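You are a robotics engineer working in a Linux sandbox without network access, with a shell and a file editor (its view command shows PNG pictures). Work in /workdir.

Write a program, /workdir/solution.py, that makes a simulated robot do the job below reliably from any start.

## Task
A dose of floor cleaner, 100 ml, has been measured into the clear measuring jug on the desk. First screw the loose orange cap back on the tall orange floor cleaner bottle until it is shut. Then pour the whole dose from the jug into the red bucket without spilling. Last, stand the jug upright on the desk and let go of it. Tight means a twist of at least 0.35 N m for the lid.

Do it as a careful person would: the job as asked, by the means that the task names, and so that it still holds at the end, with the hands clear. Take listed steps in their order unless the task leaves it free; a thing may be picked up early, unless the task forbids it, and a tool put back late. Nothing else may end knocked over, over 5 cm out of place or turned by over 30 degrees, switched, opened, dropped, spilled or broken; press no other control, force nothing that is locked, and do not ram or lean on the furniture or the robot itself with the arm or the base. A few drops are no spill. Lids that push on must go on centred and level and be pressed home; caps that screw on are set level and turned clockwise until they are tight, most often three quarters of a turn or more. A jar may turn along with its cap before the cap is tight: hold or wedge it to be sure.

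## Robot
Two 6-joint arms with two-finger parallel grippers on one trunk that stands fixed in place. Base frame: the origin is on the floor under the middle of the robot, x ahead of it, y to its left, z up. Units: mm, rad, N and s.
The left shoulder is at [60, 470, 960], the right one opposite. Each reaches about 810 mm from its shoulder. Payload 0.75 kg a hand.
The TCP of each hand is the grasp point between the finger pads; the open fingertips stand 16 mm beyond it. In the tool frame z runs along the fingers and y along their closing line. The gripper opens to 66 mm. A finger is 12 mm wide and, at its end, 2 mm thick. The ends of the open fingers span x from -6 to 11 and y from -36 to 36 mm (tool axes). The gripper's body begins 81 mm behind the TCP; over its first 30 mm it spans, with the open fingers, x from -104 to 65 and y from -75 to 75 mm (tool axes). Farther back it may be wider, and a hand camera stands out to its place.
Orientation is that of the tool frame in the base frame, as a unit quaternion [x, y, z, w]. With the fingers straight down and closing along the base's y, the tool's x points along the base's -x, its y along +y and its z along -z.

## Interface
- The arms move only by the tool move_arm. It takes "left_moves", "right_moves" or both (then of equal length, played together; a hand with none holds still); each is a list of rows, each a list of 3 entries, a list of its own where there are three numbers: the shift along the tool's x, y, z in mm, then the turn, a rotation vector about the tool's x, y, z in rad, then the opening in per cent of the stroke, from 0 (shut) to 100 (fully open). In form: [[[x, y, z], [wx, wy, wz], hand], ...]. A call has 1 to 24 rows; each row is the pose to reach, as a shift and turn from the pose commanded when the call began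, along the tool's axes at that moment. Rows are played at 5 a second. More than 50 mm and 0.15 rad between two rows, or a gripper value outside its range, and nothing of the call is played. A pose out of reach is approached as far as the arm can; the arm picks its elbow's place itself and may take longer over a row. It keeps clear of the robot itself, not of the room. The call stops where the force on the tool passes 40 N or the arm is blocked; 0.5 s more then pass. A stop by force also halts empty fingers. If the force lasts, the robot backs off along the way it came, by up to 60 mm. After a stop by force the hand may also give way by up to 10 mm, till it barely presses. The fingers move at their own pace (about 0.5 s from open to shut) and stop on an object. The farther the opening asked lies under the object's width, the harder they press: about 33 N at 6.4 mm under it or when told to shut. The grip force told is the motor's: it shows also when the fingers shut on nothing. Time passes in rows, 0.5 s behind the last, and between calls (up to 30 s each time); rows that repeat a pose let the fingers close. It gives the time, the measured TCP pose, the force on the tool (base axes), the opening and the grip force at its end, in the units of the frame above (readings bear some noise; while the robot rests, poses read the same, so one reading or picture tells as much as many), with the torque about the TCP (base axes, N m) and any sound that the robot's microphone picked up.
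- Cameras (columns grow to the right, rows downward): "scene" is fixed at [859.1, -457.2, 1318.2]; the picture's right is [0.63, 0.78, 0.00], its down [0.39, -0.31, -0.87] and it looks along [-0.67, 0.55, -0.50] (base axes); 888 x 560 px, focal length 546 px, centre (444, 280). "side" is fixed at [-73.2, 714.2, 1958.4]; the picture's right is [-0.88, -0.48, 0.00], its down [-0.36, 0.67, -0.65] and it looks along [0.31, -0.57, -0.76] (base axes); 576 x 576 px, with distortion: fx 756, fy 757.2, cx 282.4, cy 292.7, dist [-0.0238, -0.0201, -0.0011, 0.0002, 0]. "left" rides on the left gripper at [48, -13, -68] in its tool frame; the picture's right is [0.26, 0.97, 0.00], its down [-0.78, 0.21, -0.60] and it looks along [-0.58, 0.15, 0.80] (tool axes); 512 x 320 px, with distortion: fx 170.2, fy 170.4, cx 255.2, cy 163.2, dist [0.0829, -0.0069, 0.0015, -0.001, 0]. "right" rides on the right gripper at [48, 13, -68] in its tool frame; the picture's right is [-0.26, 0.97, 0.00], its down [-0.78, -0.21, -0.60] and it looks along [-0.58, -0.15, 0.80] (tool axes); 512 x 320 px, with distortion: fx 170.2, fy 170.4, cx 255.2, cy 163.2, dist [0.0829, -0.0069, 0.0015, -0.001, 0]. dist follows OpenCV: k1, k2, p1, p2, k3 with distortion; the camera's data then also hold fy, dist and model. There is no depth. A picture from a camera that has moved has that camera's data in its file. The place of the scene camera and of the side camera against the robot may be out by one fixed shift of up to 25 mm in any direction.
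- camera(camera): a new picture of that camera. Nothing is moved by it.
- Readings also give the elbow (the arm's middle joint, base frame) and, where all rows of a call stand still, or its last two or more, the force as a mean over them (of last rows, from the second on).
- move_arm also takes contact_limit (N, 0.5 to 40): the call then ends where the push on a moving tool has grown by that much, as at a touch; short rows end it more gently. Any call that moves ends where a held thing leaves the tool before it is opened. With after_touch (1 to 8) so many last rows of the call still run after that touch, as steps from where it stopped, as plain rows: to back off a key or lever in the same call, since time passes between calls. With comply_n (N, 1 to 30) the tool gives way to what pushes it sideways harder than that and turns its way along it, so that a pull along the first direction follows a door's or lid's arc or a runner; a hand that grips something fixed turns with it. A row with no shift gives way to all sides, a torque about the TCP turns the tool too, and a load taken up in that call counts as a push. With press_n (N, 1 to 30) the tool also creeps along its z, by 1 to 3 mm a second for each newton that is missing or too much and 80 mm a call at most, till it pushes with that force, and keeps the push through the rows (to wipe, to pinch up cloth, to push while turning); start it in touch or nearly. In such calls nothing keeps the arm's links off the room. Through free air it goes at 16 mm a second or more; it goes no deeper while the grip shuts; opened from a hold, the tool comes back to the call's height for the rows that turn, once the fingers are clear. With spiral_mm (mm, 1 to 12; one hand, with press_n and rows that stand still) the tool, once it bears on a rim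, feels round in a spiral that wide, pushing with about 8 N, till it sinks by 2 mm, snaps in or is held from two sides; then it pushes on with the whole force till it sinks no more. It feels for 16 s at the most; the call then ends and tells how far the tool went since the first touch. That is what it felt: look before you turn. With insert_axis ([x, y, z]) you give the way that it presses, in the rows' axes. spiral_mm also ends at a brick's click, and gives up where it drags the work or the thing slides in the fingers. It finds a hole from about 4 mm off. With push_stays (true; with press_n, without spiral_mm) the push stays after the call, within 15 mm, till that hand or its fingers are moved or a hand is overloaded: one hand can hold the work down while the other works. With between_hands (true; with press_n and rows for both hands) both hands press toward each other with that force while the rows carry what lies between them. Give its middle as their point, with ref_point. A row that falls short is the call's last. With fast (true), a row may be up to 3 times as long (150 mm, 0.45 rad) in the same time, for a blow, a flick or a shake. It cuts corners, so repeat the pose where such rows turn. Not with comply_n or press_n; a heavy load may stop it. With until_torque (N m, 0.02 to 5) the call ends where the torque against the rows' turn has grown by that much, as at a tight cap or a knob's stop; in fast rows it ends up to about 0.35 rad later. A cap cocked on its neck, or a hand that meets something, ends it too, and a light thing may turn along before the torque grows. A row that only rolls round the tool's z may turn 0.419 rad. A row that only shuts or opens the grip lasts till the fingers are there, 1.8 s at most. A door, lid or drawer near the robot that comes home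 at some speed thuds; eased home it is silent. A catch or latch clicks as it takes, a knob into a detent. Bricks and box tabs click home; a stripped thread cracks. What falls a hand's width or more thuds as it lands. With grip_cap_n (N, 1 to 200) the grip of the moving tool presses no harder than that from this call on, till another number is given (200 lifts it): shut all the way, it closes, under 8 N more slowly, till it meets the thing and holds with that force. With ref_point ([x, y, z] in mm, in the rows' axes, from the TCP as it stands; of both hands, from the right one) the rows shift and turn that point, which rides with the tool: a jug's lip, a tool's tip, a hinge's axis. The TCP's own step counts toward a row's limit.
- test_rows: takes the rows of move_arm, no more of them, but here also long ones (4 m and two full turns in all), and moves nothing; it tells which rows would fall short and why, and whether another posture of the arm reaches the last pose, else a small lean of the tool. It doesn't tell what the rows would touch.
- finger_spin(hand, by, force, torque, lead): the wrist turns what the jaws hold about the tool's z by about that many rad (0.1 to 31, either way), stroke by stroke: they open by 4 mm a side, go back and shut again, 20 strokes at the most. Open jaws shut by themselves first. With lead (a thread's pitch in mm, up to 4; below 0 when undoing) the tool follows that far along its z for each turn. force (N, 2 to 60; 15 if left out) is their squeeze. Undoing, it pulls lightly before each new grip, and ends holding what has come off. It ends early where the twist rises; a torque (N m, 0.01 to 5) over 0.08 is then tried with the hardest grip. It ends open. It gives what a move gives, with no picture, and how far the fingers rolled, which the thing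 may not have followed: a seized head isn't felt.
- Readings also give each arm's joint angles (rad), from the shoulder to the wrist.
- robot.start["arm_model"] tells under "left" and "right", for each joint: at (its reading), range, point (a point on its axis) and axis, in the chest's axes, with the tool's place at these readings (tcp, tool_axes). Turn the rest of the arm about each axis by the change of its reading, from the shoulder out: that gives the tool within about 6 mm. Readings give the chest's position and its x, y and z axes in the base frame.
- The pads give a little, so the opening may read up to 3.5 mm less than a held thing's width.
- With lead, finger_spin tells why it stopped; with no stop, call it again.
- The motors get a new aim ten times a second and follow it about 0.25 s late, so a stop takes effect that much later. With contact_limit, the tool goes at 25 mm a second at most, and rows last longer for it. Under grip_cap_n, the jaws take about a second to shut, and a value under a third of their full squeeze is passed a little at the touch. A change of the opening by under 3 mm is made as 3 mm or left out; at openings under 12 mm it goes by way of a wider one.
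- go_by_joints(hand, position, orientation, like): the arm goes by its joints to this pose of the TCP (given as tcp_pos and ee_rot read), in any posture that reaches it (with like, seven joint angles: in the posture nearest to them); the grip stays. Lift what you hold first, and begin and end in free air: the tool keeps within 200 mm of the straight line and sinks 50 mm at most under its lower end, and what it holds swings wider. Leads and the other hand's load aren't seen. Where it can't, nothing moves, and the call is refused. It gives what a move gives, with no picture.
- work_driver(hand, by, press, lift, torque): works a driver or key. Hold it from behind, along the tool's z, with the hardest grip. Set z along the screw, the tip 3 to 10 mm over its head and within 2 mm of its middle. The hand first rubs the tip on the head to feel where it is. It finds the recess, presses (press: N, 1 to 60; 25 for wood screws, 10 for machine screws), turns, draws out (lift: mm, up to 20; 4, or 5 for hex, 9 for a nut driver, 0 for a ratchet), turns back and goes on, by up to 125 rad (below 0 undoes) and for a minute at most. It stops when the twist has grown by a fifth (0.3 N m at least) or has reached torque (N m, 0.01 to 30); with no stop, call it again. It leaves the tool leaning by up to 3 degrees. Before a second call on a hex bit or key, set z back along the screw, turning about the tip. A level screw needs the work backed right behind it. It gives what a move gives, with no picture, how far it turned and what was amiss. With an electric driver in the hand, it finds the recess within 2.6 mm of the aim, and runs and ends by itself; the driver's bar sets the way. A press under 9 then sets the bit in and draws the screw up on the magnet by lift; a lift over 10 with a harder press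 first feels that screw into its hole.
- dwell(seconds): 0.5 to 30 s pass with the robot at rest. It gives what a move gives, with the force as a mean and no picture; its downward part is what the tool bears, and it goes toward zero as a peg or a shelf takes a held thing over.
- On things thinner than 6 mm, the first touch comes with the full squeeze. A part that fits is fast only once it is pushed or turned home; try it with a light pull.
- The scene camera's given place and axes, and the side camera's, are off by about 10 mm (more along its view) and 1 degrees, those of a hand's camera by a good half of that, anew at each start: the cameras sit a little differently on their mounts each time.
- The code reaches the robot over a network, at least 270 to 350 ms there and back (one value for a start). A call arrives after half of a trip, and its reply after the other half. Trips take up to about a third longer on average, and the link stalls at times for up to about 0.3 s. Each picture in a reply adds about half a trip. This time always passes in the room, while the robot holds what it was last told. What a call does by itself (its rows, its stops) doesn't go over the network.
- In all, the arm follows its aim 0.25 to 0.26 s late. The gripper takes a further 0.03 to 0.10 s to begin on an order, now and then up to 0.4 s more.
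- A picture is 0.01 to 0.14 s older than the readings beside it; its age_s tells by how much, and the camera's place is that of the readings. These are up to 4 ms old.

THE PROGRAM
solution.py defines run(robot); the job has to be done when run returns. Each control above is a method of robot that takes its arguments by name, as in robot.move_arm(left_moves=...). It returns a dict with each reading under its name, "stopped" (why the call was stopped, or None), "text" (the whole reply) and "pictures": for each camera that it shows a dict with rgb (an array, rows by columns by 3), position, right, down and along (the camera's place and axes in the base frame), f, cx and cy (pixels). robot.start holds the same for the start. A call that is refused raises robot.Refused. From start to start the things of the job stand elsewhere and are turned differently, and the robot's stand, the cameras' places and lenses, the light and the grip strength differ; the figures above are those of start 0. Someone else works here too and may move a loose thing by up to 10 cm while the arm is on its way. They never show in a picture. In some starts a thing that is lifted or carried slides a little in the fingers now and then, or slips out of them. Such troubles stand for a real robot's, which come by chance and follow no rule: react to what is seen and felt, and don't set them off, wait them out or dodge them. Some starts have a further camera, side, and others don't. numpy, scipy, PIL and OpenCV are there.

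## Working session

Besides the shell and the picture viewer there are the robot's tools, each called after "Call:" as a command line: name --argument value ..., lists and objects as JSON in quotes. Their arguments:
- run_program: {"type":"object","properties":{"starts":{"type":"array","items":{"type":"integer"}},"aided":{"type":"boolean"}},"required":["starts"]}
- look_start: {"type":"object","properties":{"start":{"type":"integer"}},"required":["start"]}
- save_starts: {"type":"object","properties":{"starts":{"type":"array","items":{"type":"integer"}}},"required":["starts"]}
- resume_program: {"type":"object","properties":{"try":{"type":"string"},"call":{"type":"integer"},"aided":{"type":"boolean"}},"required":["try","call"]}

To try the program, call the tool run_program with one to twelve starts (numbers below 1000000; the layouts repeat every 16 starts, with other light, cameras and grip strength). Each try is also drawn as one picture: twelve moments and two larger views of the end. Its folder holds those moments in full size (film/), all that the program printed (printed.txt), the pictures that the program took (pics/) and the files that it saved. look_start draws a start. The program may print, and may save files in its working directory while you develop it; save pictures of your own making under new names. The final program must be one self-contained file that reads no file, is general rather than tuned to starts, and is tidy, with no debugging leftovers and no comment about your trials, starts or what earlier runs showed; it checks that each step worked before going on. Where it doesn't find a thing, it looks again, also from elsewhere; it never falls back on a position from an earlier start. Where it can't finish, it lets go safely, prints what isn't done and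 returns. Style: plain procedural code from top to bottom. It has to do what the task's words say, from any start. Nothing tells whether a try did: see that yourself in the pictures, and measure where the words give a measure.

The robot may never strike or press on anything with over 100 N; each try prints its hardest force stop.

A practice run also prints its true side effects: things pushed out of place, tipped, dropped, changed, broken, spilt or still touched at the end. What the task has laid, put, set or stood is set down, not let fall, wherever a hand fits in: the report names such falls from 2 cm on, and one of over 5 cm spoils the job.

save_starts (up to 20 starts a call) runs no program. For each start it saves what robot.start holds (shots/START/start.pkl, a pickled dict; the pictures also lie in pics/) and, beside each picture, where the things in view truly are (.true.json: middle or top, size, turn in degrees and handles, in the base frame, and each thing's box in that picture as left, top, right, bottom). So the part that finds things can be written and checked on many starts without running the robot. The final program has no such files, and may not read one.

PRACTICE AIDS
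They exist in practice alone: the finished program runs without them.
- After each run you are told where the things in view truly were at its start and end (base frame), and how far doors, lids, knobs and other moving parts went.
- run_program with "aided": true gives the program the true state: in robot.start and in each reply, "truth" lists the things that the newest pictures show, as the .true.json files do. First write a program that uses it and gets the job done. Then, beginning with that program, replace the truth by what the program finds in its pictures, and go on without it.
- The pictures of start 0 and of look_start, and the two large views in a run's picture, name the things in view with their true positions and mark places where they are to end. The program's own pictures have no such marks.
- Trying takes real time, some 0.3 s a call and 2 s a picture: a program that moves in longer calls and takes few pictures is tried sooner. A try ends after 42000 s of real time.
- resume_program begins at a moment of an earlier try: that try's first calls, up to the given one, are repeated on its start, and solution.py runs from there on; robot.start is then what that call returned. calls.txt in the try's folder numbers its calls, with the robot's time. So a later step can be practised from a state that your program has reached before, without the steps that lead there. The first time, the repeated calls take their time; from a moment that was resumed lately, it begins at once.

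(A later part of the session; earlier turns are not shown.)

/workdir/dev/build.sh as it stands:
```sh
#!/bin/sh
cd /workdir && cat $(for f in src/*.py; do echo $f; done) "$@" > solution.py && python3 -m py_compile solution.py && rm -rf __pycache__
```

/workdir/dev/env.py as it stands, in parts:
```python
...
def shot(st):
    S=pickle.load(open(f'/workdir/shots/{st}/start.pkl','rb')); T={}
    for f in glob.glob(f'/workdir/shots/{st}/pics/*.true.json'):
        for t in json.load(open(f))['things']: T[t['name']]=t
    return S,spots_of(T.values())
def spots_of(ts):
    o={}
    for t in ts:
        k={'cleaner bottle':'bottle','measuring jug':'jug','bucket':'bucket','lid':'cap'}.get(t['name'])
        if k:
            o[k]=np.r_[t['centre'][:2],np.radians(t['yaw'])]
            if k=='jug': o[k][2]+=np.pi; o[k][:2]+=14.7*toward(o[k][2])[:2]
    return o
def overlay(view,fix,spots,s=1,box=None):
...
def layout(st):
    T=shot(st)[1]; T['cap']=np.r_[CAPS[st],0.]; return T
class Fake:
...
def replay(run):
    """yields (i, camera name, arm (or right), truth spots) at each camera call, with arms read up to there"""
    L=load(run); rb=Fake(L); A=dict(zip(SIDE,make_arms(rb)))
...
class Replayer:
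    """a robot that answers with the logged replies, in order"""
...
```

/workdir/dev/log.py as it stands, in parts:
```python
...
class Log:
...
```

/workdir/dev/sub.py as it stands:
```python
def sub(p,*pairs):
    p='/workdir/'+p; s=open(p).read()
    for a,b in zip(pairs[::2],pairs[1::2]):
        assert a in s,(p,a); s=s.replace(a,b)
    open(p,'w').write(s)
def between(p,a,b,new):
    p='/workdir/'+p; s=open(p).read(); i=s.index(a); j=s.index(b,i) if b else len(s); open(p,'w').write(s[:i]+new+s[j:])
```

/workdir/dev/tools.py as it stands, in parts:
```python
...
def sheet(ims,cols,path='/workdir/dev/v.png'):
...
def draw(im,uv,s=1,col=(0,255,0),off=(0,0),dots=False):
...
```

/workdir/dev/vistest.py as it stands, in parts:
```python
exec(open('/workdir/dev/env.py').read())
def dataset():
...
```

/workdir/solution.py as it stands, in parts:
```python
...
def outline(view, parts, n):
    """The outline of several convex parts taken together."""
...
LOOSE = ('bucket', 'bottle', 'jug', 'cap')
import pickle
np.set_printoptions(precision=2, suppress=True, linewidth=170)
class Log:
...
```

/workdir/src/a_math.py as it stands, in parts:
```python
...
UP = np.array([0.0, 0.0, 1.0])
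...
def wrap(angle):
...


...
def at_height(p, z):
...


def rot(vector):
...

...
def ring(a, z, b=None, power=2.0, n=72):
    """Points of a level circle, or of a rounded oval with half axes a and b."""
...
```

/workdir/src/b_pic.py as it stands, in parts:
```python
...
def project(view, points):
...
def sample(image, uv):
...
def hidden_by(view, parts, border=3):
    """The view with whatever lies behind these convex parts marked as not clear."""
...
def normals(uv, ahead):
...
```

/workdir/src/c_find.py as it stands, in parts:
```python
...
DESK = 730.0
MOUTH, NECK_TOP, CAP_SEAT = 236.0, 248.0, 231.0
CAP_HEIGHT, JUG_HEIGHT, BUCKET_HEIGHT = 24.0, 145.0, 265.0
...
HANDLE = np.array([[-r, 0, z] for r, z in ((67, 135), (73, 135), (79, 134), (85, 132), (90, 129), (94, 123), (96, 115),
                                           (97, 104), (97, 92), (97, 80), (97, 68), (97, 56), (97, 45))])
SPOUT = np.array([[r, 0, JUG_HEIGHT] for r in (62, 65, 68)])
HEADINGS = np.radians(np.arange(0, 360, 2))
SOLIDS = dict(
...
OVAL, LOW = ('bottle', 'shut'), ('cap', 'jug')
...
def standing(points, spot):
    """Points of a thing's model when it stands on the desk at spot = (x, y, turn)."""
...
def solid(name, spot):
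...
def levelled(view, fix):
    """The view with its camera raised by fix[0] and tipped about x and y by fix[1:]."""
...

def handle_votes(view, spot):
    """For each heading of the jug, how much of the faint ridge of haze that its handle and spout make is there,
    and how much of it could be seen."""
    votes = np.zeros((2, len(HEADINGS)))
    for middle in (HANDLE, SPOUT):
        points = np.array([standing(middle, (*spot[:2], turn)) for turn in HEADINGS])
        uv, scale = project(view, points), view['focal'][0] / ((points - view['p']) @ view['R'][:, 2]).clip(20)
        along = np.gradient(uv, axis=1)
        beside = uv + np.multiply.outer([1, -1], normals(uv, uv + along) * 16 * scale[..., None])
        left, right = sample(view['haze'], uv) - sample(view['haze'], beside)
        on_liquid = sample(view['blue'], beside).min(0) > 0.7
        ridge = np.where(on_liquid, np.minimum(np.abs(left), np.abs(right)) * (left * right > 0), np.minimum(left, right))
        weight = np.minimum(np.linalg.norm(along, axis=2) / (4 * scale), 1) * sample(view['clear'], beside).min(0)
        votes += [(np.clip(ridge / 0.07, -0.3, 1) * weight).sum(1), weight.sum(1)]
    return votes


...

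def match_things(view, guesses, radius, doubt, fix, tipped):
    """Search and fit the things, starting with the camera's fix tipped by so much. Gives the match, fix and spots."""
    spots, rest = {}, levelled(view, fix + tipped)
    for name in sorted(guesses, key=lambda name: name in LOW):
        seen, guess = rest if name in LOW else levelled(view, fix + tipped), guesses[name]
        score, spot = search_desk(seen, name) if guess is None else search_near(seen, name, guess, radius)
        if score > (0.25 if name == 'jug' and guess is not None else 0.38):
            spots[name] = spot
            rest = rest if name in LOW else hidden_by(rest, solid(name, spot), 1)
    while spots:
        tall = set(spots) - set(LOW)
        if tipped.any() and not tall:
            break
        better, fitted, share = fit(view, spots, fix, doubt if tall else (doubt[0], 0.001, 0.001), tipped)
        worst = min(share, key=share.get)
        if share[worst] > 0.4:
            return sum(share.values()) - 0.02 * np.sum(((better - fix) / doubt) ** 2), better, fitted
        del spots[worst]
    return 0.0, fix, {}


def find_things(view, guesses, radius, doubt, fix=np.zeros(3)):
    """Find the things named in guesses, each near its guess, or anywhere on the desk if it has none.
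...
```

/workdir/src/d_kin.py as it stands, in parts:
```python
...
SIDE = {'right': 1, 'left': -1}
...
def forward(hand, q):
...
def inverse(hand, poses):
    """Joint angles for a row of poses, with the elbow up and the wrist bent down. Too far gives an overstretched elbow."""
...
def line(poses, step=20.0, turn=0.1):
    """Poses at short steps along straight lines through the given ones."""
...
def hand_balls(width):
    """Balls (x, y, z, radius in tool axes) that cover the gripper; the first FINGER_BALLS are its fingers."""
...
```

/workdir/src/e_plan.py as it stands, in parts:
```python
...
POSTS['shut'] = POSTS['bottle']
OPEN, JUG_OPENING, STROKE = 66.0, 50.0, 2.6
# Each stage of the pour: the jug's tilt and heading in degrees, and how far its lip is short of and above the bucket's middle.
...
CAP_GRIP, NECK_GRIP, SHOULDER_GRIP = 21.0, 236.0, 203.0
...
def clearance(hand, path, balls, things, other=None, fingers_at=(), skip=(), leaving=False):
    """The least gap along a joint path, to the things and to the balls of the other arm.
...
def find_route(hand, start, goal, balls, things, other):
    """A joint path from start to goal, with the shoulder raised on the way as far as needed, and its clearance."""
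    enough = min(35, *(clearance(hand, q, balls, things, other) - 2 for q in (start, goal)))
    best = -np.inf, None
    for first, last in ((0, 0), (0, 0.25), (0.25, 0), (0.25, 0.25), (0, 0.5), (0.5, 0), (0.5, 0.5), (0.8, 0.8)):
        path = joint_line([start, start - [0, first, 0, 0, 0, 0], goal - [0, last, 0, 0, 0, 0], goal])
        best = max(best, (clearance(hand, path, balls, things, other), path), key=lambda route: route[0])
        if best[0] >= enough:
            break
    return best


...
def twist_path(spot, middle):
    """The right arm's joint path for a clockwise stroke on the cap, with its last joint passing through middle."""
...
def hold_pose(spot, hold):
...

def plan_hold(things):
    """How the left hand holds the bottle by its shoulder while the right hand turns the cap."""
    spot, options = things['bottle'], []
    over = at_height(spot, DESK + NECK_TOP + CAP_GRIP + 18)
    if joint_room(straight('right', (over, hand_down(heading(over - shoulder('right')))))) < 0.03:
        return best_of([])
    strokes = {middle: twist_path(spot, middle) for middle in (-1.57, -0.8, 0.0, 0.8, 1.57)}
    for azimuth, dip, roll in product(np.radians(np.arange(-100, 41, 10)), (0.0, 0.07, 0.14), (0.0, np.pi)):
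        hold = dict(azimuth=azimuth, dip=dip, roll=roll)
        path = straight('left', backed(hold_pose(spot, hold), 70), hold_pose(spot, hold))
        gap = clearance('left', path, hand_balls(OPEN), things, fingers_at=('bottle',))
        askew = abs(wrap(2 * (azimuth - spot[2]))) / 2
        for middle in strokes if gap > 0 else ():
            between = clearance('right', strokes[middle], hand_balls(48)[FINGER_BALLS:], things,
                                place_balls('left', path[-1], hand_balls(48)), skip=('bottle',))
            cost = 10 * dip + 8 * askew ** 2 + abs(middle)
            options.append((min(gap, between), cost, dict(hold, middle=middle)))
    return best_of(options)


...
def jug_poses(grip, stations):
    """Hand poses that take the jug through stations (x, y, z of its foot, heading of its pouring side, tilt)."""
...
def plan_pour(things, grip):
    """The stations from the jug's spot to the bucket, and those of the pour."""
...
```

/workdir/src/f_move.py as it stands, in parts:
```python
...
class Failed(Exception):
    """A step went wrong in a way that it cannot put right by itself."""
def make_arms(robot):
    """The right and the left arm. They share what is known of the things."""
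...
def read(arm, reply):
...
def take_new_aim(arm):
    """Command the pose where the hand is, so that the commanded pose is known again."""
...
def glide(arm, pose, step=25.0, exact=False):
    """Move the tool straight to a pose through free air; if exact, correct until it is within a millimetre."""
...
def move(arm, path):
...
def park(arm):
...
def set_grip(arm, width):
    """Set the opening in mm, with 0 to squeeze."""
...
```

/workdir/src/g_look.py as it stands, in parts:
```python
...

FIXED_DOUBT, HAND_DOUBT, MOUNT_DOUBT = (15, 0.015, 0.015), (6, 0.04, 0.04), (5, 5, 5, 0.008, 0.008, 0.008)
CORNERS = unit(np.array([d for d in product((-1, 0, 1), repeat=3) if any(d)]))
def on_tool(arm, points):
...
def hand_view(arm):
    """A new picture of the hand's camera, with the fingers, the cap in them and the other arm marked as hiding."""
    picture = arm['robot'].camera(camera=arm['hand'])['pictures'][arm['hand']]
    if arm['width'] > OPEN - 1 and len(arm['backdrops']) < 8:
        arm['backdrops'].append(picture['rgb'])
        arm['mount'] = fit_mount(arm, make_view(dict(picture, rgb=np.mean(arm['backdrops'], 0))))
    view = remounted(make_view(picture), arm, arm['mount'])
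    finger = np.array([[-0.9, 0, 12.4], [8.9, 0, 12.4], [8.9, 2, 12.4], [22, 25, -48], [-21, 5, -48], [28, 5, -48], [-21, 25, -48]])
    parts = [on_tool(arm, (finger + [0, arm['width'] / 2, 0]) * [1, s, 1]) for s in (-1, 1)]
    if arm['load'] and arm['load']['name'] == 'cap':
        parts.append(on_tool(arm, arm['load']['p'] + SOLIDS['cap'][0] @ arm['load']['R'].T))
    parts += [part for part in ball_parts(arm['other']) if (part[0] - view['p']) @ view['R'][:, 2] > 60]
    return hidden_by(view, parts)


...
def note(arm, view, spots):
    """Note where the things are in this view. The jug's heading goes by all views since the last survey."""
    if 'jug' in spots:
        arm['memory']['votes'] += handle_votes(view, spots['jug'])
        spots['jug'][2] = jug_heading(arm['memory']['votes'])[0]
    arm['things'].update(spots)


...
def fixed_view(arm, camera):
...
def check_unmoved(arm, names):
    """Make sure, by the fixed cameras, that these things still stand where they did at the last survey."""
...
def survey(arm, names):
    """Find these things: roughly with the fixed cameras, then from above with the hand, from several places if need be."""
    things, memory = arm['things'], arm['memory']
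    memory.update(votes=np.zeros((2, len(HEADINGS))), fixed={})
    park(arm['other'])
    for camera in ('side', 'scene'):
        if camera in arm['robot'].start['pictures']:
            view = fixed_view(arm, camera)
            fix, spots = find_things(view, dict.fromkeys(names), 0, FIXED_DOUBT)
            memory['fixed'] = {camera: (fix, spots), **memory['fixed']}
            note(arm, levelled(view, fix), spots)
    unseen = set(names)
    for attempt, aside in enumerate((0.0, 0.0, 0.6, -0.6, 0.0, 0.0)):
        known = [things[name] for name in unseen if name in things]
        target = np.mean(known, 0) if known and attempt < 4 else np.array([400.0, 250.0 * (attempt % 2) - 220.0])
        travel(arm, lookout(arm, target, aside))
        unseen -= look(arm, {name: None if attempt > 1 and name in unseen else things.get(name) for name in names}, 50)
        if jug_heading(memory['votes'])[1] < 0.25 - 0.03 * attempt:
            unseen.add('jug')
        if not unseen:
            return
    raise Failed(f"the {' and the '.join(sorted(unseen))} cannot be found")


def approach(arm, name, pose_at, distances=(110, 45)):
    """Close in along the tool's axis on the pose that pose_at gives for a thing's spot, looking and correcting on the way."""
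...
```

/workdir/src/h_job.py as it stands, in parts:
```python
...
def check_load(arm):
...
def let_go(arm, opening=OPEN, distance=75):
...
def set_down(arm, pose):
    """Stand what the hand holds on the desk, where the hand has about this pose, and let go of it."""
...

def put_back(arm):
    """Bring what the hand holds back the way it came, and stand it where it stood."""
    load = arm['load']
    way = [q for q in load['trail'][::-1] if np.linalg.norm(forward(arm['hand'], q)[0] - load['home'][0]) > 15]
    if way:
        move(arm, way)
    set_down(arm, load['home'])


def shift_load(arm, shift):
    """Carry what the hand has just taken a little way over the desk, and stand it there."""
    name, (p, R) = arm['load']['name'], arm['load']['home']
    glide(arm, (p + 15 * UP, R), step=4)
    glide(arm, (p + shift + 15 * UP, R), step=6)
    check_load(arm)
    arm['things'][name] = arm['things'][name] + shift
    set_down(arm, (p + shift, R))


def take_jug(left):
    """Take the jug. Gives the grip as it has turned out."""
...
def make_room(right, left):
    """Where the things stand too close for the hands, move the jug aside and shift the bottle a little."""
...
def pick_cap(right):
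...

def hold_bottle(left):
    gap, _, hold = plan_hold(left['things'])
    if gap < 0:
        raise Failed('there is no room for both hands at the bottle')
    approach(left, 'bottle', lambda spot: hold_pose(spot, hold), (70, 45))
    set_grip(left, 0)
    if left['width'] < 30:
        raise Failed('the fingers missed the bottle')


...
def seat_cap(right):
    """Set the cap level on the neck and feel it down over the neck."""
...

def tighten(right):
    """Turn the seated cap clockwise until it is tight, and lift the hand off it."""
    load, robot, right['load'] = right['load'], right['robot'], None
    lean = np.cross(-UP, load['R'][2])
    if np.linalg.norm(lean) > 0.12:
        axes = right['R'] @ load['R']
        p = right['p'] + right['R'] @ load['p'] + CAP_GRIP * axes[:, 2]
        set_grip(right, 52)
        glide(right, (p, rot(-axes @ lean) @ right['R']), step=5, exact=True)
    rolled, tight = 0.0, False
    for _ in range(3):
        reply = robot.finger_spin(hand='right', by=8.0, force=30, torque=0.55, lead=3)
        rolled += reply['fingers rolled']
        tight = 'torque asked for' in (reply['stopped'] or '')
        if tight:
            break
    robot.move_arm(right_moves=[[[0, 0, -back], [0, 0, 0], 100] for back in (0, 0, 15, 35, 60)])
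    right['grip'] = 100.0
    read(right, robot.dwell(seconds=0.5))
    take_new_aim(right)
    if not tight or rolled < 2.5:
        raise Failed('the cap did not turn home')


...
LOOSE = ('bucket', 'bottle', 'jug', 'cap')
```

View /workdir/dev/v.png

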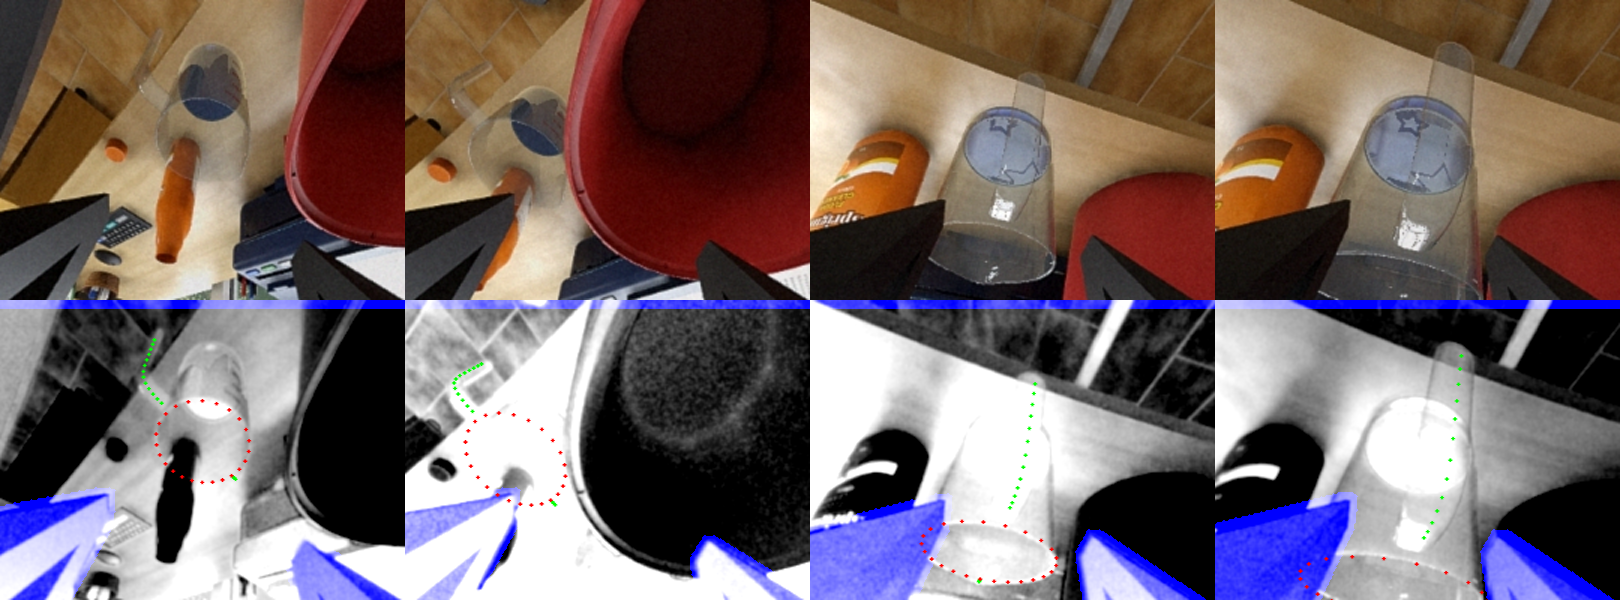

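```bash
cd /workdir && python3 - <<'E'
exec(open('dev/sub.py').read())
between('src/c_find.py',"def handle_votes","def match_things",'''def handle_votes(view, spots):
    """Votes for and against each heading of the jug, by the faint ridge of haze that its handle and spout make."""
    spot, votes = spots['jug'], 0.0
    nearer = [name for name in spots if name not in LOW and np.linalg.norm(spots[name][:2] - view['p'][:2])
              < np.linalg.norm(spot[:2] - view['p'][:2]) + 30]
    clear = hidden_by(view, [part for name in nearer for part in solid(name, spots[name])], 1)['clear']
    clear *= 0.35 + 0.65 * hidden_by(view, [standing(JUG_WALL, spot)], 0)['clear']
    for middle in (HANDLE[:6], HANDLE[6:], SPOUT):
        points = np.array([standing(middle, (*spot[:2], turn)) for turn in HEADINGS])
        uv, scale = project(view, points), view['focal'][0] / ((points - view['p']) @ view['R'][:, 2]).clip(20)
        along = np.gradient(uv, axis=1)
        across = normals(uv, uv + along) * scale[..., None]
        slack = np.array([0.0] if middle is SPOUT else [-4.0, 0.0, 4.0])
        places = uv + np.multiply.outer(np.add.outer([0, 16, -16], slack), across)
        haze = sample(view['haze'], places)
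        left, right = haze[0] - haze[1:]
        on_liquid = sample(view['blue'], places[1:]).min(0) > 0.7
        ridge = np.where(on_liquid, np.minimum(np.abs(left), np.abs(right)) * (left * right > 0), np.minimum(left, right))
        weight = np.minimum(np.linalg.norm(along, axis=2) / (4 * scale), 1) * sample(clear, places[0]) * sample(view['clear'], places).min(0)
        votes = votes + (((np.clip(ridge / 0.06, 0, 1) - 0.3) * weight).sum(2) - np.abs(slack)[:, None] / 16).max(0)
    return votes


def jug_heading(votes):
    """The heading of the jug's spout that has the most votes, and its lead over the other headings."""
    apart = wrap(HEADINGS - HEADINGS[votes.argmax()])
    weight = np.maximum(votes - votes.max() + 0.25 * np.ptp(votes), 0) * (np.abs(apart) < 0.25) + 1e-9 * (apart == 0)
    return wrap(HEADINGS[votes.argmax()] + apart @ weight / weight.sum()), votes.max() - votes[np.abs(apart) > 0.4].max()


''')
sub('src/c_find.py',"HEADINGS = ","JUG_WALL = np.vstack([ring(47, 0), ring(58, JUG_HEIGHT)])\nHEADINGS = ")
sub('src/g_look.py',"handle_votes(view, spots['jug'])","handle_votes(view, spots)","np.zeros((2, len(HEADINGS)))","np.zeros(len(HEADINGS))","[1] < 0.25 - 0.03 * attempt","[1] < 5 - 0.7 * attempt")
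E
cat > dev/headtest.py <<'E'
exec(open('/workdir/dev/env.py').read())
def rep(v,T,doubt,acc):
    fix,sp=find_things(v,T,40,doubt)
    if 'jug' not in sp: return '     --    '
    w=handle_votes(levelled(v,fix),sp); acc+=w; t,c=jug_heading(w); return '%4.0f (%4.1f)'%(np.degrees(wrap(t-T['jug'][2])),c)
def tot(acc,T): t,c=jug_heading(acc); return '=> %4.0f (%4.1f)'%(np.degrees(wrap(t-T['jug'][2])),c)
if len(sys.argv)<2:
  for st in range(16):
    S,_=shot(st); T=layout(st); rb=Fake([(0,0,S)]); rb.pic=S; A=dict(zip(SIDE,make_arms(rb))); acc=np.zeros(180)
    row=[rep(fixed_view(A['left'],c),T,FIXED_DOUBT,acc) if c in S['pictures'] else ' '*11 for c in('scene','side')]
    print('%2d'%st,*row,*[rep(hand_view(A[h]),T,HAND_DOUBT,acc) for h in SIDE],tot(acc,T))
for run in sys.argv[1:] or ('014','015','runs/018_start0','runs/018_start2'):
    acc=np.zeros(180); row=[]; T0=None
    for i,cam,arm,T in replay(run):
        T0=T0 or T
        if 'jug' in T and i<20: row.append(cam[0]+rep(hand_view(arm) if cam in SIDE else fixed_view(arm,cam),T,HAND_DOUBT if cam in SIDE else FIXED_DOUBT,acc))
    print(run[-10:],*row,tot(acc,T0))
E
python3 dev/headtest.py
```

```text
 0    6 ( 2.1)  128 ( 0.4)    1 ( 5.5)      --     =>    2 (12.1)
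 1   -2 ( 3.7)   -1 ( 3.4)      --          --     =>   -2 ( 8.6)
 2   -2 ( 6.7)    7 ( 2.0) -106 ( 0.6)      --     =>   -1 ( 7.5)
 3    4 ( 3.9)  122 ( 3.9)      --       -1 ( 1.5) =>    2 ( 3.6)
 4    2 ( 4.6)      --        0 ( 0.0)      --     =>    2 ( 4.6)
 5   -1 ( 3.3)    2 ( 2.2)      --          --     =>    0 ( 7.5)
 6   -1 ( 4.3)    6 ( 2.6)  -41 ( 0.2)      --     =>    0 ( 6.0)
 7   -4 ( 4.1)      --       -2 ( 0.7)   -1 ( 5.7) =>   -2 (11.5)
 8   -3 ( 1.5)      --          --       -3 ( 3.6) =>   -3 (10.0)
 9 -113 ( 3.3)      --      -35 ( 0.3)      --     => -110 ( 1.3)
10    4 ( 1.4) -106 ( 0.3)      --          --     =>    4 ( 3.6)
11    1 ( 4.5)   -0 ( 1.2)      --          --     =>    0 ( 9.4)
12    2 ( 2.4)  -83 ( 1.5)    0 ( 0.0)      --     =>    3 ( 2.4)
13   -3 ( 2.3)    6 ( 0.3)    3 ( 7.7)      --     =>    1 (14.3)
14   -1 ( 3.6)    2 ( 3.5)      --        2 ( 1.0) =>    1 (12.2)
15    6 ( 1.1)    1 ( 4.4)      --          --     =>    3 ( 7.4)
014 s   6 ( 2.2) s 128 ( 0.7) r  -0 ( 9.3) r   0 ( 9.3) r     --     =>    1 (25.3)
015 s   6 ( 2.2) r  -0 ( 8.6) r   7 ( 2.8) r     --     r     --     =>    1 (17.4)
018_start0 s   6 ( 2.2) l  -2 ( 2.3) l   1 ( 3.3) s   6 ( 2.0) l  36 ( 0.6) l-168 ( 0.4) =>    2 (18.2)
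018_start2 s  -2 ( 6.6) l  -2 ( 1.1) l     --     s  -2 ( 6.8) l -49 ( 3.7) l   0 ( 0.4) =>   -2 (17.1)
```

```bash
cd /workdir && python3 - <<'E'
exec(open('dev/sub.py').read())
sub('src/g_look.py',"[1] < 5 - 0.7 * attempt","[1] < 6 - 0.8 * attempt","FIXED_DOUBT, HAND_DOUBT","LOOSE, CAPPED = ('bucket', 'bottle', 'jug', 'cap'), ('bucket', 'shut', 'jug')\nFIXED_DOUBT, HAND_DOUBT")
sub('src/e_plan.py',"""    enough = min(35, *(clearance(hand, q, balls, things, other) - 2 for q in (start, goal)))""",
"""    enough = min(37, clearance(hand, start, balls, things, other, leaving=True), clearance(hand, goal, balls, things, other)) - 2""",
"(clearance(hand, path, balls, things, other), path)","(clearance(hand, path, balls, things, other, leaving=True), path)",
"def plan_hold(things):","def plan_hold(things, name='bottle'):","spot, options = things['bottle'], []\n    over","spot, options = things[name], []\n    over",
"things, fingers_at=('bottle',))\n        askew","things, fingers_at=(name,))\n        askew","hand_balls(48)), skip=('bottle',))","hand_balls(48)), skip=(name,))")
between('src/h_job.py',"def put_back","def shift_load",'''def retrace(arm):
    """Bring what the hand holds back the way it came, to just above where it stood."""
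    load = arm['load']
    way = [q for q in load['trail'][::-1] if np.linalg.norm(forward(arm['hand'], q)[0] - load['home'][0]) > 15]
    if way:
        move(arm, way)


''')
sub('src/h_job.py',"def hold_bottle(left):\n    gap, _, hold = plan_hold(left['things'])","def hold_bottle(left, name):\n    gap, _, hold = plan_hold(left['things'], name)",
"approach(left, 'bottle', lambda spot: hold_pose(spot, hold), (70, 45))\n    set_grip(left, 0)\n    if left['width'] < 30:\n        raise Failed('the fingers missed the bottle')\n",
"approach(left, name, lambda spot: hold_pose(spot, hold), (70, 45))\n    set_grip(left, 0)\n    if left['width'] < 30:\n        raise Failed('the fingers missed the bottle')\n    return hold\n")
between('src/h_job.py',"def tighten",None,'''def stand_upright(right):
    """Let go of the seated cap, and if the hand leans, bring it in line with the bottle."""
    load, right['load'] = right['load'], None
    lean = np.cross(-UP, load['R'][2])
    if np.linalg.norm(lean) > 0.12:
        axes = right['R'] @ load['R']
        p = right['p'] + right['R'] @ load['p'] + CAP_GRIP * axes[:, 2]
        set_grip(right, 52)
        glide(right, (p, rot(-axes @ lean) @ right['R']), step=5, exact=True)


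def tighten(right):
    """Turn the seated cap clockwise until it is tight, and lift the hand off it."""
    robot, memory, tight = right['robot'], right['memory'], False
    for _ in range(3):
        reply = robot.finger_spin(hand='right', by=8.0, force=30, torque=TWIST, lead=3)
        memory['turned'] = memory.get('turned', 0.0) + reply['fingers rolled']
        tight = 'torque asked for' in (reply['stopped'] or '')
        if tight:
            break
    read(right, robot.move_arm(right_moves=[[[0, 0, -back], [0, 0, 0], 100] for back in (0, 0, 15, 35, 60, 60)]))
    right['grip'] = 100.0
    take_new_aim(right)
    if not tight or memory['turned'] < 2.5:
        raise Failed('the cap did not turn home')


def close_bottle(right, left):
    things = right['things']
    if 'shut' in things:
        survey(right, CAPPED)
        park(right)
        hold = hold_bottle(left, 'shut')
        R = forward('right', twist_path(things['shut'], hold['middle'])[0])[1]
        approach(right, 'shut', lambda spot: (at_height(spot, DESK + CAP_SEAT + CAP_GRIP), R), (90, 45))
    else:
        survey(right, LOOSE)
        make_room(right, left)
        pick_cap(right)
        park(right)
        check_load(right)
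        hold_bottle(left, 'bottle')
        seat_cap(right)
        things['shut'] = things.pop('bottle')
        stand_upright(right)
    tighten(right)
    go_clear(left)
    go_clear(right)


# ---------------------------------------------------------------- the jug

def blue_in_jug(left):
    """How blue the floor of the jug in the hand looks."""
    view, load = hand_view(left), left['load']
    floor = np.vstack([ring(radius, 8, n=radius) for radius in (10, 20, 30)])
    return np.median(sample(view['blue'], project(view, on_tool(left, load['p'] + floor @ load['R'].T))))


def empty_jug(right, left):
    things = left['things']
    survey(left, CAPPED)
    grip = take_jug(left)
    gap, _, stations = plan_pour(things, grip)
    if gap < 0:
        raise Failed('there is no room to carry the jug to the bucket')
    carry, pour = stations
    glide(left, jug_poses(grip, carry[:1])[0], step=5)
    full = blue_in_jug(left)
    for part, step in ((carry, 16), (pour[:2], 16), (pour[1:], 6)):
        check_load(left)
        check_unmoved(left, ['bucket'])
        move(left, inverse('left', line(jug_poses(grip, part), step, step / 280)))
    left['robot'].dwell(seconds=4)
    retrace(left)
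    check_load(left)
    print('blue', full, blue_in_jug(left))
    set_down(left, left['load']['home'])
    go_clear(left)


# ---------------------------------------------------------------- the whole job

def go_clear(arm):
    """Put back what the hand holds, or just open it, and park the arm."""
    try:
        if arm['load']:
            retrace(arm)
            set_down(arm, arm['load']['home'])
        elif arm['p'][2] < DESK + 300:
            let_go(arm, max(arm['width'], OPEN * (arm['grip'] == 0)))
        park(arm)
        set_grip(arm, OPEN)
    except (Failed, arm['robot'].Refused) as trouble:
        print(f"The {arm['hand']} arm is not clear: {trouble}.")


def run(robot):
    right, left = make_arms(robot)
    steps = [(close_bottle, 'screwing the cap on'), (empty_jug, 'pouring the dose and standing the jug back')]
    for k, (step, words) in enumerate(steps):
        for _ in range(4):
            try:
                step(right, left)
                break
            except (Failed, robot.Refused) as trouble:
                print(f'Trouble in {words}: {trouble}.')
                go_clear(left)
                go_clear(right)
        else:
            print('Not done:', '; '.join(words for _, words in steps[k:]))
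            return
    print('The cap is tight, the dose is in the bucket and the jug stands on the desk.')
''')
sub('src/e_plan.py',"OPEN, JUG_OPENING, STROKE = 66.0, 50.0, 2.6","OPEN, JUG_OPENING, STROKE, TWIST = 66.0, 50.0, 2.6, 0.55")
E
cat > dev/wrap.py <<'E'
_run = run
def run(robot): _run(Log(robot))
E
sed -i "s/if name != 'camera' and (out.get('stopped') or 'out of reach' in out\['text'\]): print('  !', self.n, \[l\[:200\] for l in out\['text'\].split('\\\\n') if 'reach' in l or 'stopped' in l\])/if name != 'camera' and (out.get('stopped') or 'out of reach' in out['text']): print('  !', self.n, [l[:70] for l in out['text'].split('\\\\n') if 'reach' in l or 'stopped' in l or 'rolled' in l or 'first touch' in l])/" dev/log.py; grep -c "first touch" dev/log.py
dev/build.sh dev/log.py dev/wrap.py; grep -n "rolled" /dev/null; python3 -c "
import sys; sys.path.insert(0,'dev'); from tools import *
print([k for k in load('016')[1][2] if not k.startswith(('left','right'))]); print([k for k in load('015')[41][2] if not k.startswith(('left','right'))])"
```

```text
1
['stopped', 'text', 't', 'chest position', 'chest axes', 'fingers rolled', 'strokes', 'truth', 'pictures']
['stopped', 'text', 't', 'the right tool went since the first touch', 'chest position', 'chest axes', 'stopped in row 5 (right hand)', 'truth', 'pictures']
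```

Call:
run_program --starts '[1,2,3,4]' --aided true

```text
start 1: the program ran to its end; ended at 521 s after 192 calls; force stops 0; side effects: none; picture: runs/019_start1/film.png
truly, at the start (base frame, mm): cleaner bottle middle [357.0, -79.0, 854.0], turned 162.0 degrees; measuring jug middle [345.0, 40.0, 802.0], turned 180.0 degrees; bucket middle [414.0, 252.0, 862.0], turned -179.0 degrees; office desk top [400.0, 80.0, 730.0], turned -90.0 degrees; bucket handle middle [411.0, 376.0, 968.0], turned to 93.0 degrees (shut 93.0, open -93.0); keyboard print key middle [431.0, -474.0, 746.0], slid to -0.0 (shut 0.0, open 2.0); keyboard mail key middle [428.0, -526.0, 746.0], slid to -0.0 (shut 0.0, open 2.0); keyboard save key middle [435.0, -422.0, 746.0], slid to -0.0 (shut 0.0, open 2.0); keyboard m key middle [457.0, -477.0, 746.0], slid to -0.0 (shut 0.0, open 2.0); keyboard n key middle [458.0, -458.0, 746.0], slid to -0.0 (shut 0.0, open 2.0); keyboard back key middle [455.0, -506.0, 746.0], slid to -0.0 (shut 0.0, open 2.0); keyboard b key middle [460.0, -439.0, 746.0], slid to -0.0 (shut 0.0, open 2.0); keyboard enter key middle [453.0, -534.0, 746.0], slid to -0.0 (shut 0.0, open 2.0); keyboard v key middle [461.0, -420.0, 746.0], slid to -0.0 (shut 0.0, open 2.0); keyboard space key middle [438.0, -370.0, 746.0], slid to -0.0 (shut 0.0, open 2.0); keyboard c key middle [462.0, -401.0, 746.0], slid to -0.0 (shut 0.0, open 2.0)
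truly, at the end (base frame, mm): cleaner bottle middle [359.0, -73.0, 854.0], turned 152.0 degrees; measuring jug middle [346.0, 33.0, 802.0], turned 179.0 degrees; bucket middle [447.0, 217.0, 862.0], turned -173.0 degrees; office desk top [400.0, 80.0, 730.0], turned -90.0 degrees; bucket handle middle [431.0, 340.0, 968.0], turned to 93.0 degrees (shut 93.0, open -93.0); lid middle [359.0, -73.0, 970.0], turned 65.0 degrees
truly, parts that move: bucket handle turns from 93 (shut) to -93 (open) degrees: 93 at the start, 93 to 93 on the way, 93 at the end; keyboard print key slides from 0 (shut) to 2 (open) mm: -0 at the start, -0 to -0 on the way, -0 at the end; keyboard mail key slides from 0 (shut) to 2 (open) mm: -0 at the start, -0 to -0 on the way, -0 at the end; keyboard save key slides from 0 (shut) to 2 (open) mm: -0 at the start, -0 to -0 on the way, -0 at the end; keyboard m key slides from 0 (shut) to 2 (open) mm: -0 at the start, -0 to -0 on the way, -0 at the end; keyboard n key slides from 0 (shut) to 2 (open) mm: -0 at the start, -0 to -0 on the way, -0 at the end; keyboard back key slides from 0 (shut) to 2 (open) mm: -0 at the start, -0 to -0 on the way, -0 at the end; keyboard b key slides from 0 (shut) to 2 (open) mm: -0 at the start, -0 to -0 on the way, -0 at the end
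  ! 45 ['the right tool went since the first touch: [-0.8, -4.6, -18.1]', 'stopped in row 5 (right hand): it sank and bears again, or is held fro']
  ! 51 ['fingers rolled: 2.688', 'stopped: the arm has no room for the strokes']
  ! 52 ['fingers rolled: 1.361', 'stopped: the arm has no room for the strokes']
  ! 53 ['stopped: the force on the tool changed by as much as was asked; the co', 'fingers rolled: 0.0']
Trouble in screwing the cap on: the cap did not turn home.
  ! 95 ['fingers rolled: 0.454', 'stopped: the twist at the wrist rose to the torque asked for']
  ! 101 ['left hand out of reach, approached as far as the arm can: row 21 (row ']
The left arm is not clear: the left arm was stopped on its way.
Trouble in pouring the dose and standing the jug back: the bucket has been moved.
blue 0.8897415 0.478406
The cap is tight, the dose is in the bucket and the jug stands on the desk.

start 2: the program ran to its end; ended at 225 s after 102 calls; force stops 0; side effects: none; picture: runs/019_start2/film.png
truly, at the start (base frame, mm): cleaner bottle middle [465.0, -48.0, 854.0], turned 180.0 degrees; measuring jug middle [429.0, 66.0, 802.0], turned 4.0 degrees; bucket middle [450.0, 290.0, 862.0], turned -90.0 degrees; office desk top [450.0, 130.0, 730.0], turned -90.0 degrees; bucket handle middle [326.0, 290.0, 968.0], turned to 93.0 degrees (shut 93.0, open -93.0); keyboard mail key middle [478.0, -476.0, 746.0], slid to -0.0 (shut 0.0, open 2.0)
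truly, at the end (base frame, mm): cleaner bottle middle [412.0, -54.0, 854.0], turned 169.0 degrees; measuring jug middle [429.0, 66.0, 802.0], turned 4.0 degrees; bucket middle [450.0, 290.0, 862.0], turned -90.0 degrees; office desk top [450.0, 130.0, 730.0], turned -90.0 degrees; bucket handle middle [326.0, 290.0, 968.0], turned to 93.0 degrees (shut 93.0, open -93.0); printer scan key middle [657.0, -12.0, 922.0], slid to -0.0 (shut 0.0, open 2.0); printer copy key middle [657.0, 24.0, 922.0], slid to -0.0 (shut 0.0, open 2.0); printer power key middle [657.0, 60.0, 922.0], slid to -0.0 (shut 0.0, open 2.0); ink hatch middle [746.0, 15.0, 936.0], turned to -0.0 degrees (shut 0.0, open 95.0); keyboard space key middle [488.0, -320.0, 746.0], slid to -0.0 (shut 0.0, open 2.0); keyboard z key middle [515.0, -313.0, 746.0], slid to -0.0 (shut 0.0, open 2.0); printer output flap middle [636.0, 185.0, 814.0], turned to 0.0 degrees (shut 0.0, open 90.0); keyboard a key middle [534.0, -310.0, 746.0], slid to -0.0 (shut 0.0, open 2.0); keyboard q key middle [554.0, -308.0, 746.0], slid to -0.0 (shut 0.0, open 2.0); keyboard x key middle [514.0, -332.0, 746.0], slid to -0.0 (shut 0.0, open 2.0); keyboard s key middle [533.0, -329.0, 746.0], slid to -0.0 (shut 0.0, open 2.0)
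truly, parts that move: bucket handle turns from 93 (shut) to -93 (open) degrees: 93 at the start, 93 to 93 on the way, 93 at the end; keyboard mail key slides from 0 (shut) to 2 (open) mm: -0 at the start, -0 to -0 on the way, -0 at the end; printer scan key slides from 0 (shut) to 2 (open) mm: -0 at the start, -0 to -0 on the way, -0 at the end; printer copy key slides from 0 (shut) to 2 (open) mm: -0 at the start, -0 to -0 on the way, -0 at the end; printer power key slides from 0 (shut) to 2 (open) mm: -0 at the start, -0 to -0 on the way, -0 at the end; keyboard space key slides from 0 (shut) to 2 (open) mm: -0 at the start, -0 to -0 on the way, -0 at the end; keyboard z key slides from 0 (shut) to 2 (open) mm: -0 at the start, -0 to -0 on the way, -0 at the end; keyboard x key slides from 0 (shut) to 2 (open) mm: -0 at the start, -0 to -0 on the way, -0 at the end
  ! 22 ['stopped in row 9 (right hand): the held thing left the tool; the comma']
Trouble in screwing the cap on: the right arm was stopped on its way.
  ! 81 ['the right tool went since the first touch: [-1.3, 0.6, -8.2]', 'stopped in row 5 (right hand): it sank and bears again, or is held fro']
  ! 87 ['fingers rolled: 1.047', 'stopped: the grip shut on nothing']
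  ! 88 ['fingers rolled: 0.0', 'stopped: the jaws are shut, and hold nothing']
  ! 89 ['fingers rolled: 0.0', 'stopped: the jaws are shut, and hold nothing']
  ! 90 ['right hand out of reach, approached as far as the arm can: row 5 (row ']
Trouble in screwing the cap on: the cap did not turn home.
The right arm is not clear: there is no clear way for the right arm.
Trouble in screwing the cap on: there is no clear way for the right arm.
The right arm is not clear: there is no clear way for the right arm.
Trouble in screwing the cap on: there is no clear way for the right arm.
The right arm is not clear: there is no clear way for the right arm.
Not done: screwing the cap on; pouring the dose and standing the jug back

start 3: the program ran to its end; ended at 126 s after 54 calls; force stops 0; side effects: none; picture: runs/019_start3/film.png
truly, at the start (base frame, mm): cleaner bottle middle [430.0, -118.0, 854.0], turned 137.0 degrees; measuring jug middle [386.0, 38.0, 802.0], turned -176.0 degrees; bucket middle [412.0, 258.0, 862.0], turned -88.0 degrees; office desk top [400.0, 80.0, 730.0], turned -90.0 degrees; bucket handle middle [288.0, 254.0, 968.0], turned to 93.0 degrees (shut 93.0, open -93.0); keyboard print key middle [431.0, -474.0, 746.0], slid to -0.0 (shut 0.0, open 2.0); keyboard mail key middle [428.0, -526.0, 746.0], slid to -0.0 (shut 0.0, open 2.0); keyboard save key middle [435.0, -422.0, 746.0], slid to -0.0 (shut 0.0, open 2.0); keyboard m key middle [457.0, -477.0, 746.0], slid to -0.0 (shut 0.0, open 2.0); keyboard n key middle [458.0, -458.0, 746.0], slid to -0.0 (shut 0.0, open 2.0); keyboard back key middle [455.0, -506.0, 746.0], slid to -0.0 (shut 0.0, open 2.0); keyboard b key middle [460.0, -439.0, 746.0], slid to -0.0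 (shut 0.0, open 2.0); keyboard enter key middle [453.0, -534.0, 746.0], slid to -0.0 (shut 0.0, open 2.0); keyboard v key middle [461.0, -420.0, 746.0], slid to -0.0 (shut 0.0, open 2.0); keyboard space key middle [438.0, -370.0, 746.0], slid to -0.0 (shut 0.0, open 2.0); keyboard c key middle [462.0, -401.0, 746.0], slid to -0.0 (shut 0.0, open 2.0)
truly, at the end (base frame, mm): cleaner bottle middle [430.0, -118.0, 854.0], turned 137.0 degrees; measuring jug middle [386.0, 38.0, 802.0], turned -176.0 degrees; bucket middle [412.0, 258.0, 862.0], turned -88.0 degrees; office desk top [400.0, 80.0, 730.0], turned -90.0 degrees; bucket handle middle [288.0, 254.0, 968.0], turned to 93.0 degrees (shut 93.0, open -93.0)
truly, parts that move: bucket handle turns from 93 (shut) to -93 (open) degrees: 93 at the start, 93 to 93 on the way, 93 at the end; keyboard print key slides from 0 (shut) to 2 (open) mm: -0 at the start, -0 to -0 on the way, -0 at the end; keyboard mail key slides from 0 (shut) to 2 (open) mm: -0 at the start, -0 to -0 on the way, -0 at the end; keyboard save key slides from 0 (shut) to 2 (open) mm: -0 at the start, -0 to -0 on the way, -0 at the end; keyboard m key slides from 0 (shut) to 2 (open) mm: -0 at the start, -0 to -0 on the way, -0 at the end; keyboard n key slides from 0 (shut) to 2 (open) mm: -0 at the start, -0 to -0 on the way, -0 at the end; keyboard back key slides from 0 (shut) to 2 (open) mm: -0 at the start, -0 to -0 on the way, -0 at the end; keyboard b key slides from 0 (shut) to 2 (open) mm: -0 at the start, -0 to -0 on the way, -0 at the end
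Trouble in screwing the cap on: the cap is not where it was.
Trouble in screwing the cap on: the cap is not where it was.
Trouble in screwing the cap on: the cap is not where it was.
Trouble in screwing the cap on: the cap is not where it was.
Not done: screwing the cap on; pouring the dose and standing the jug back

start 4: the program ran to its end; ended at 540 s after 245 calls; force stops 0; side effects: none; picture: runs/019_start4/film.png
truly, at the start (base frame, mm): cleaner bottle middle [487.0, -86.0, 854.0], turned -52.0 degrees; measuring jug middle [395.0, 90.0, 802.0], turned 180.0 degrees; bucket middle [450.0, 290.0, 862.0], turned -90.0 degrees; office desk top [450.0, 130.0, 730.0], turned -90.0 degrees; bucket handle middle [326.0, 290.0, 968.0], turned to 93.0 degrees (shut 93.0, open -93.0); keyboard mail key middle [478.0, -476.0, 746.0], slid to -0.0 (shut 0.0, open 2.0)
truly, at the end (base frame, mm): cleaner bottle middle [482.0, -133.0, 854.0], turned -51.0 degrees; measuring jug middle [395.0, 90.0, 802.0], turned 180.0 degrees; bucket middle [450.0, 290.0, 862.0], turned -90.0 degrees; office desk top [450.0, 130.0, 730.0], turned -90.0 degrees; bucket handle middle [326.0, 290.0, 968.0], turned to 93.0 degrees (shut 93.0, open -93.0)
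truly, parts that move: bucket handle turns from 93 (shut) to -93 (open) degrees: 93 at the start, 93 to 93 on the way, 93 at the end; keyboard mail key slides from 0 (shut) to 2 (open) mm: -0 at the start, -0 to -0 on the way, -0 at the end; printer scan key slides from 0 (shut) to 2 (open) mm: -0 at the start, -0 to -0 on the way, -0 at the end; printer copy key slides from 0 (shut) to 2 (open) mm: -0 at the start, -0 to -0 on the way, -0 at the end; printer power key slides from 0 (shut) to 2 (open) mm: -0 at the start, -0 to -0 on the way, -0 at the end; keyboard space key slides from 0 (shut) to 2 (open) mm: -0 at the start, -0 to -0 on the way, -0 at the end; keyboard z key slides from 0 (shut) to 2 (open) mm: -0 at the start, -0 to -0 on the way, -0 at the end; keyboard x key slides from 0 (shut) to 2 (open) mm: -0 at the start, -0 to -0 on the way, -0 at the end
Trouble in screwing the cap on: the bottle is not where it was.
Trouble in screwing the cap on: the bottle is not where it was.
Trouble in screwing the cap on: the bottle is not where it was.
Trouble in screwing the cap on: the bottle is not where it was.
  ! 244 ['right hand out of reach, approached as far as the arm can: row 10 (row']
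The right arm is not clear: the right arm was stopped on its way.
Not done: screwing the cap on; pouring the dose and standing the jug back
```

```bash
cd /workdir
cat > dev/rep.py <<'E'
# usage: python3 dev/rep.py RUN first last [cols] : replays logged replies through the run's own (or current, with NEW=1) code; overlays of looks in [first,last]
exec(open('/workdir/dev/env.py').read())
RUN=sys.argv[1]; A,B=int(sys.argv[2]),int(sys.argv[3])
if not os.environ.get('NEW'): exec(open(RUN+'/solution.py').read().split('import pickle\n')[0])
ims=[]; _ft=find_things; CASES=[]
def find_things(view,guesses,radius,doubt,fix=np.zeros(3)):
    f,s=_ft(view,guesses,radius,doubt,fix); T=spots_of(RB.L[RB.n][2].get('truth') or [])
    if 'bottle' in T: T['shut']=T['bottle']
    if RB.n>B: raise StopIteration('past')
    if RB.n>=A:
        print(RB.n,RB.L[RB.n][1].get('camera'),'fix',f,' '.join(f'{n}{(s[n]-T[n])[:2].round(0) if n in T else s[n][:2].round(0)}' for n in s),'| missing',[n for n in guesses if n not in s])
        im=overlay(view,f,s,1)
        for n,g in guesses.items():
            if n not in s and g is not None:
                v=levelled(view,f); draw(im,project(v,outline(v,solid(n,g),30)[0]),1,(255,0,255),dots=True)
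        if im.shape[0]==320: cv2.putText(im,str(RB.n),(4,310),0,.7,(255,255,0),2); ims.append(im)
        CASES.append((RB.n,view,{k:(None if g is None else g.copy()) for k,g in guesses.items()},radius,doubt,fix,T))
    return f,s
RB=Replayer(RUN)
try: run(RB)
except (StopIteration,RuntimeError) as e: print('end:',e)
if ims: sheet(ims[-12:],int(sys.argv[4]) if len(sys.argv)>4 else 3)
pickle.dump(CASES,open('/tmp/cases.pkl','wb'))
E
python3 dev/rep.py runs/019_start3 0 13; cp dev/v.png /tmp/a.png; cp /tmp/cases.pkl /tmp/c3.pkl;  python3 dev/rep.py runs/019_start4 40 75 ; cp /tmp/cases.pkl /tmp/c4.pkl; python3 -c "
import cv2,numpy as np
a,b=cv2.imread('/tmp/a.png'),cv2.imread('dev/v.png'); cv2.imwrite('dev/v.png',np.vstack([a[-320:],b[-640:]]))"
```

```text
3 side fix [16.52  0.01  0.01] bucket[6. 5.] bottle[15. 13.] jug[13.  9.] cap[ 333. -167.] | missing []
4 scene fix [-19.19  -0.02   0.02] bucket[10.  6.] bottle[11.  6.] jug[11.  5.] cap[ 331. -176.] | missing []
6 right fix [-0.4   0.08  0.04] bucket[-17.   6.] bottle[-2.  4.] jug[-9.  2.] | missing ['cap']
8 right fix [-4.97  0.07  0.02] bucket[-17.  -2.] bottle[-2.  1.] jug[-9. -1.] cap[ 3. -3.] | missing []
10 right fix [15.67  0.   -0.  ] jug[-13.  -0.] | missing ['bucket', 'bottle', 'cap']
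Trouble in screwing the cap on: the cap is not where it was.
end: past
40 right fix [-7. -0. -0.] cap[-2.  4.] | missing ['bucket', 'bottle', 'jug']
52 left fix [ 2.13 -0.03  0.04] bottle[-41. -26.] | missing ['bucket', 'jug']
Trouble in screwing the cap on: the bottle is not where it was.
72 side fix [-5.29 -0.01  0.  ] bucket[-8. 28.] bottle[-5. 23.] cap[ 366. -104.] | missing ['jug']
73 scene fix [-9.59 -0.01 -0.01] bucket[-0. 10.] bottle[-3. 10.] jug[-2. 10.] cap[ 369. -120.] | missing []
75 right fix [-1.7  -0.01  0.03] bucket[3. 6.] bottle[-6. -1.] jug[-3.  1.] cap[-5.  1.] | missing []
end: past
```

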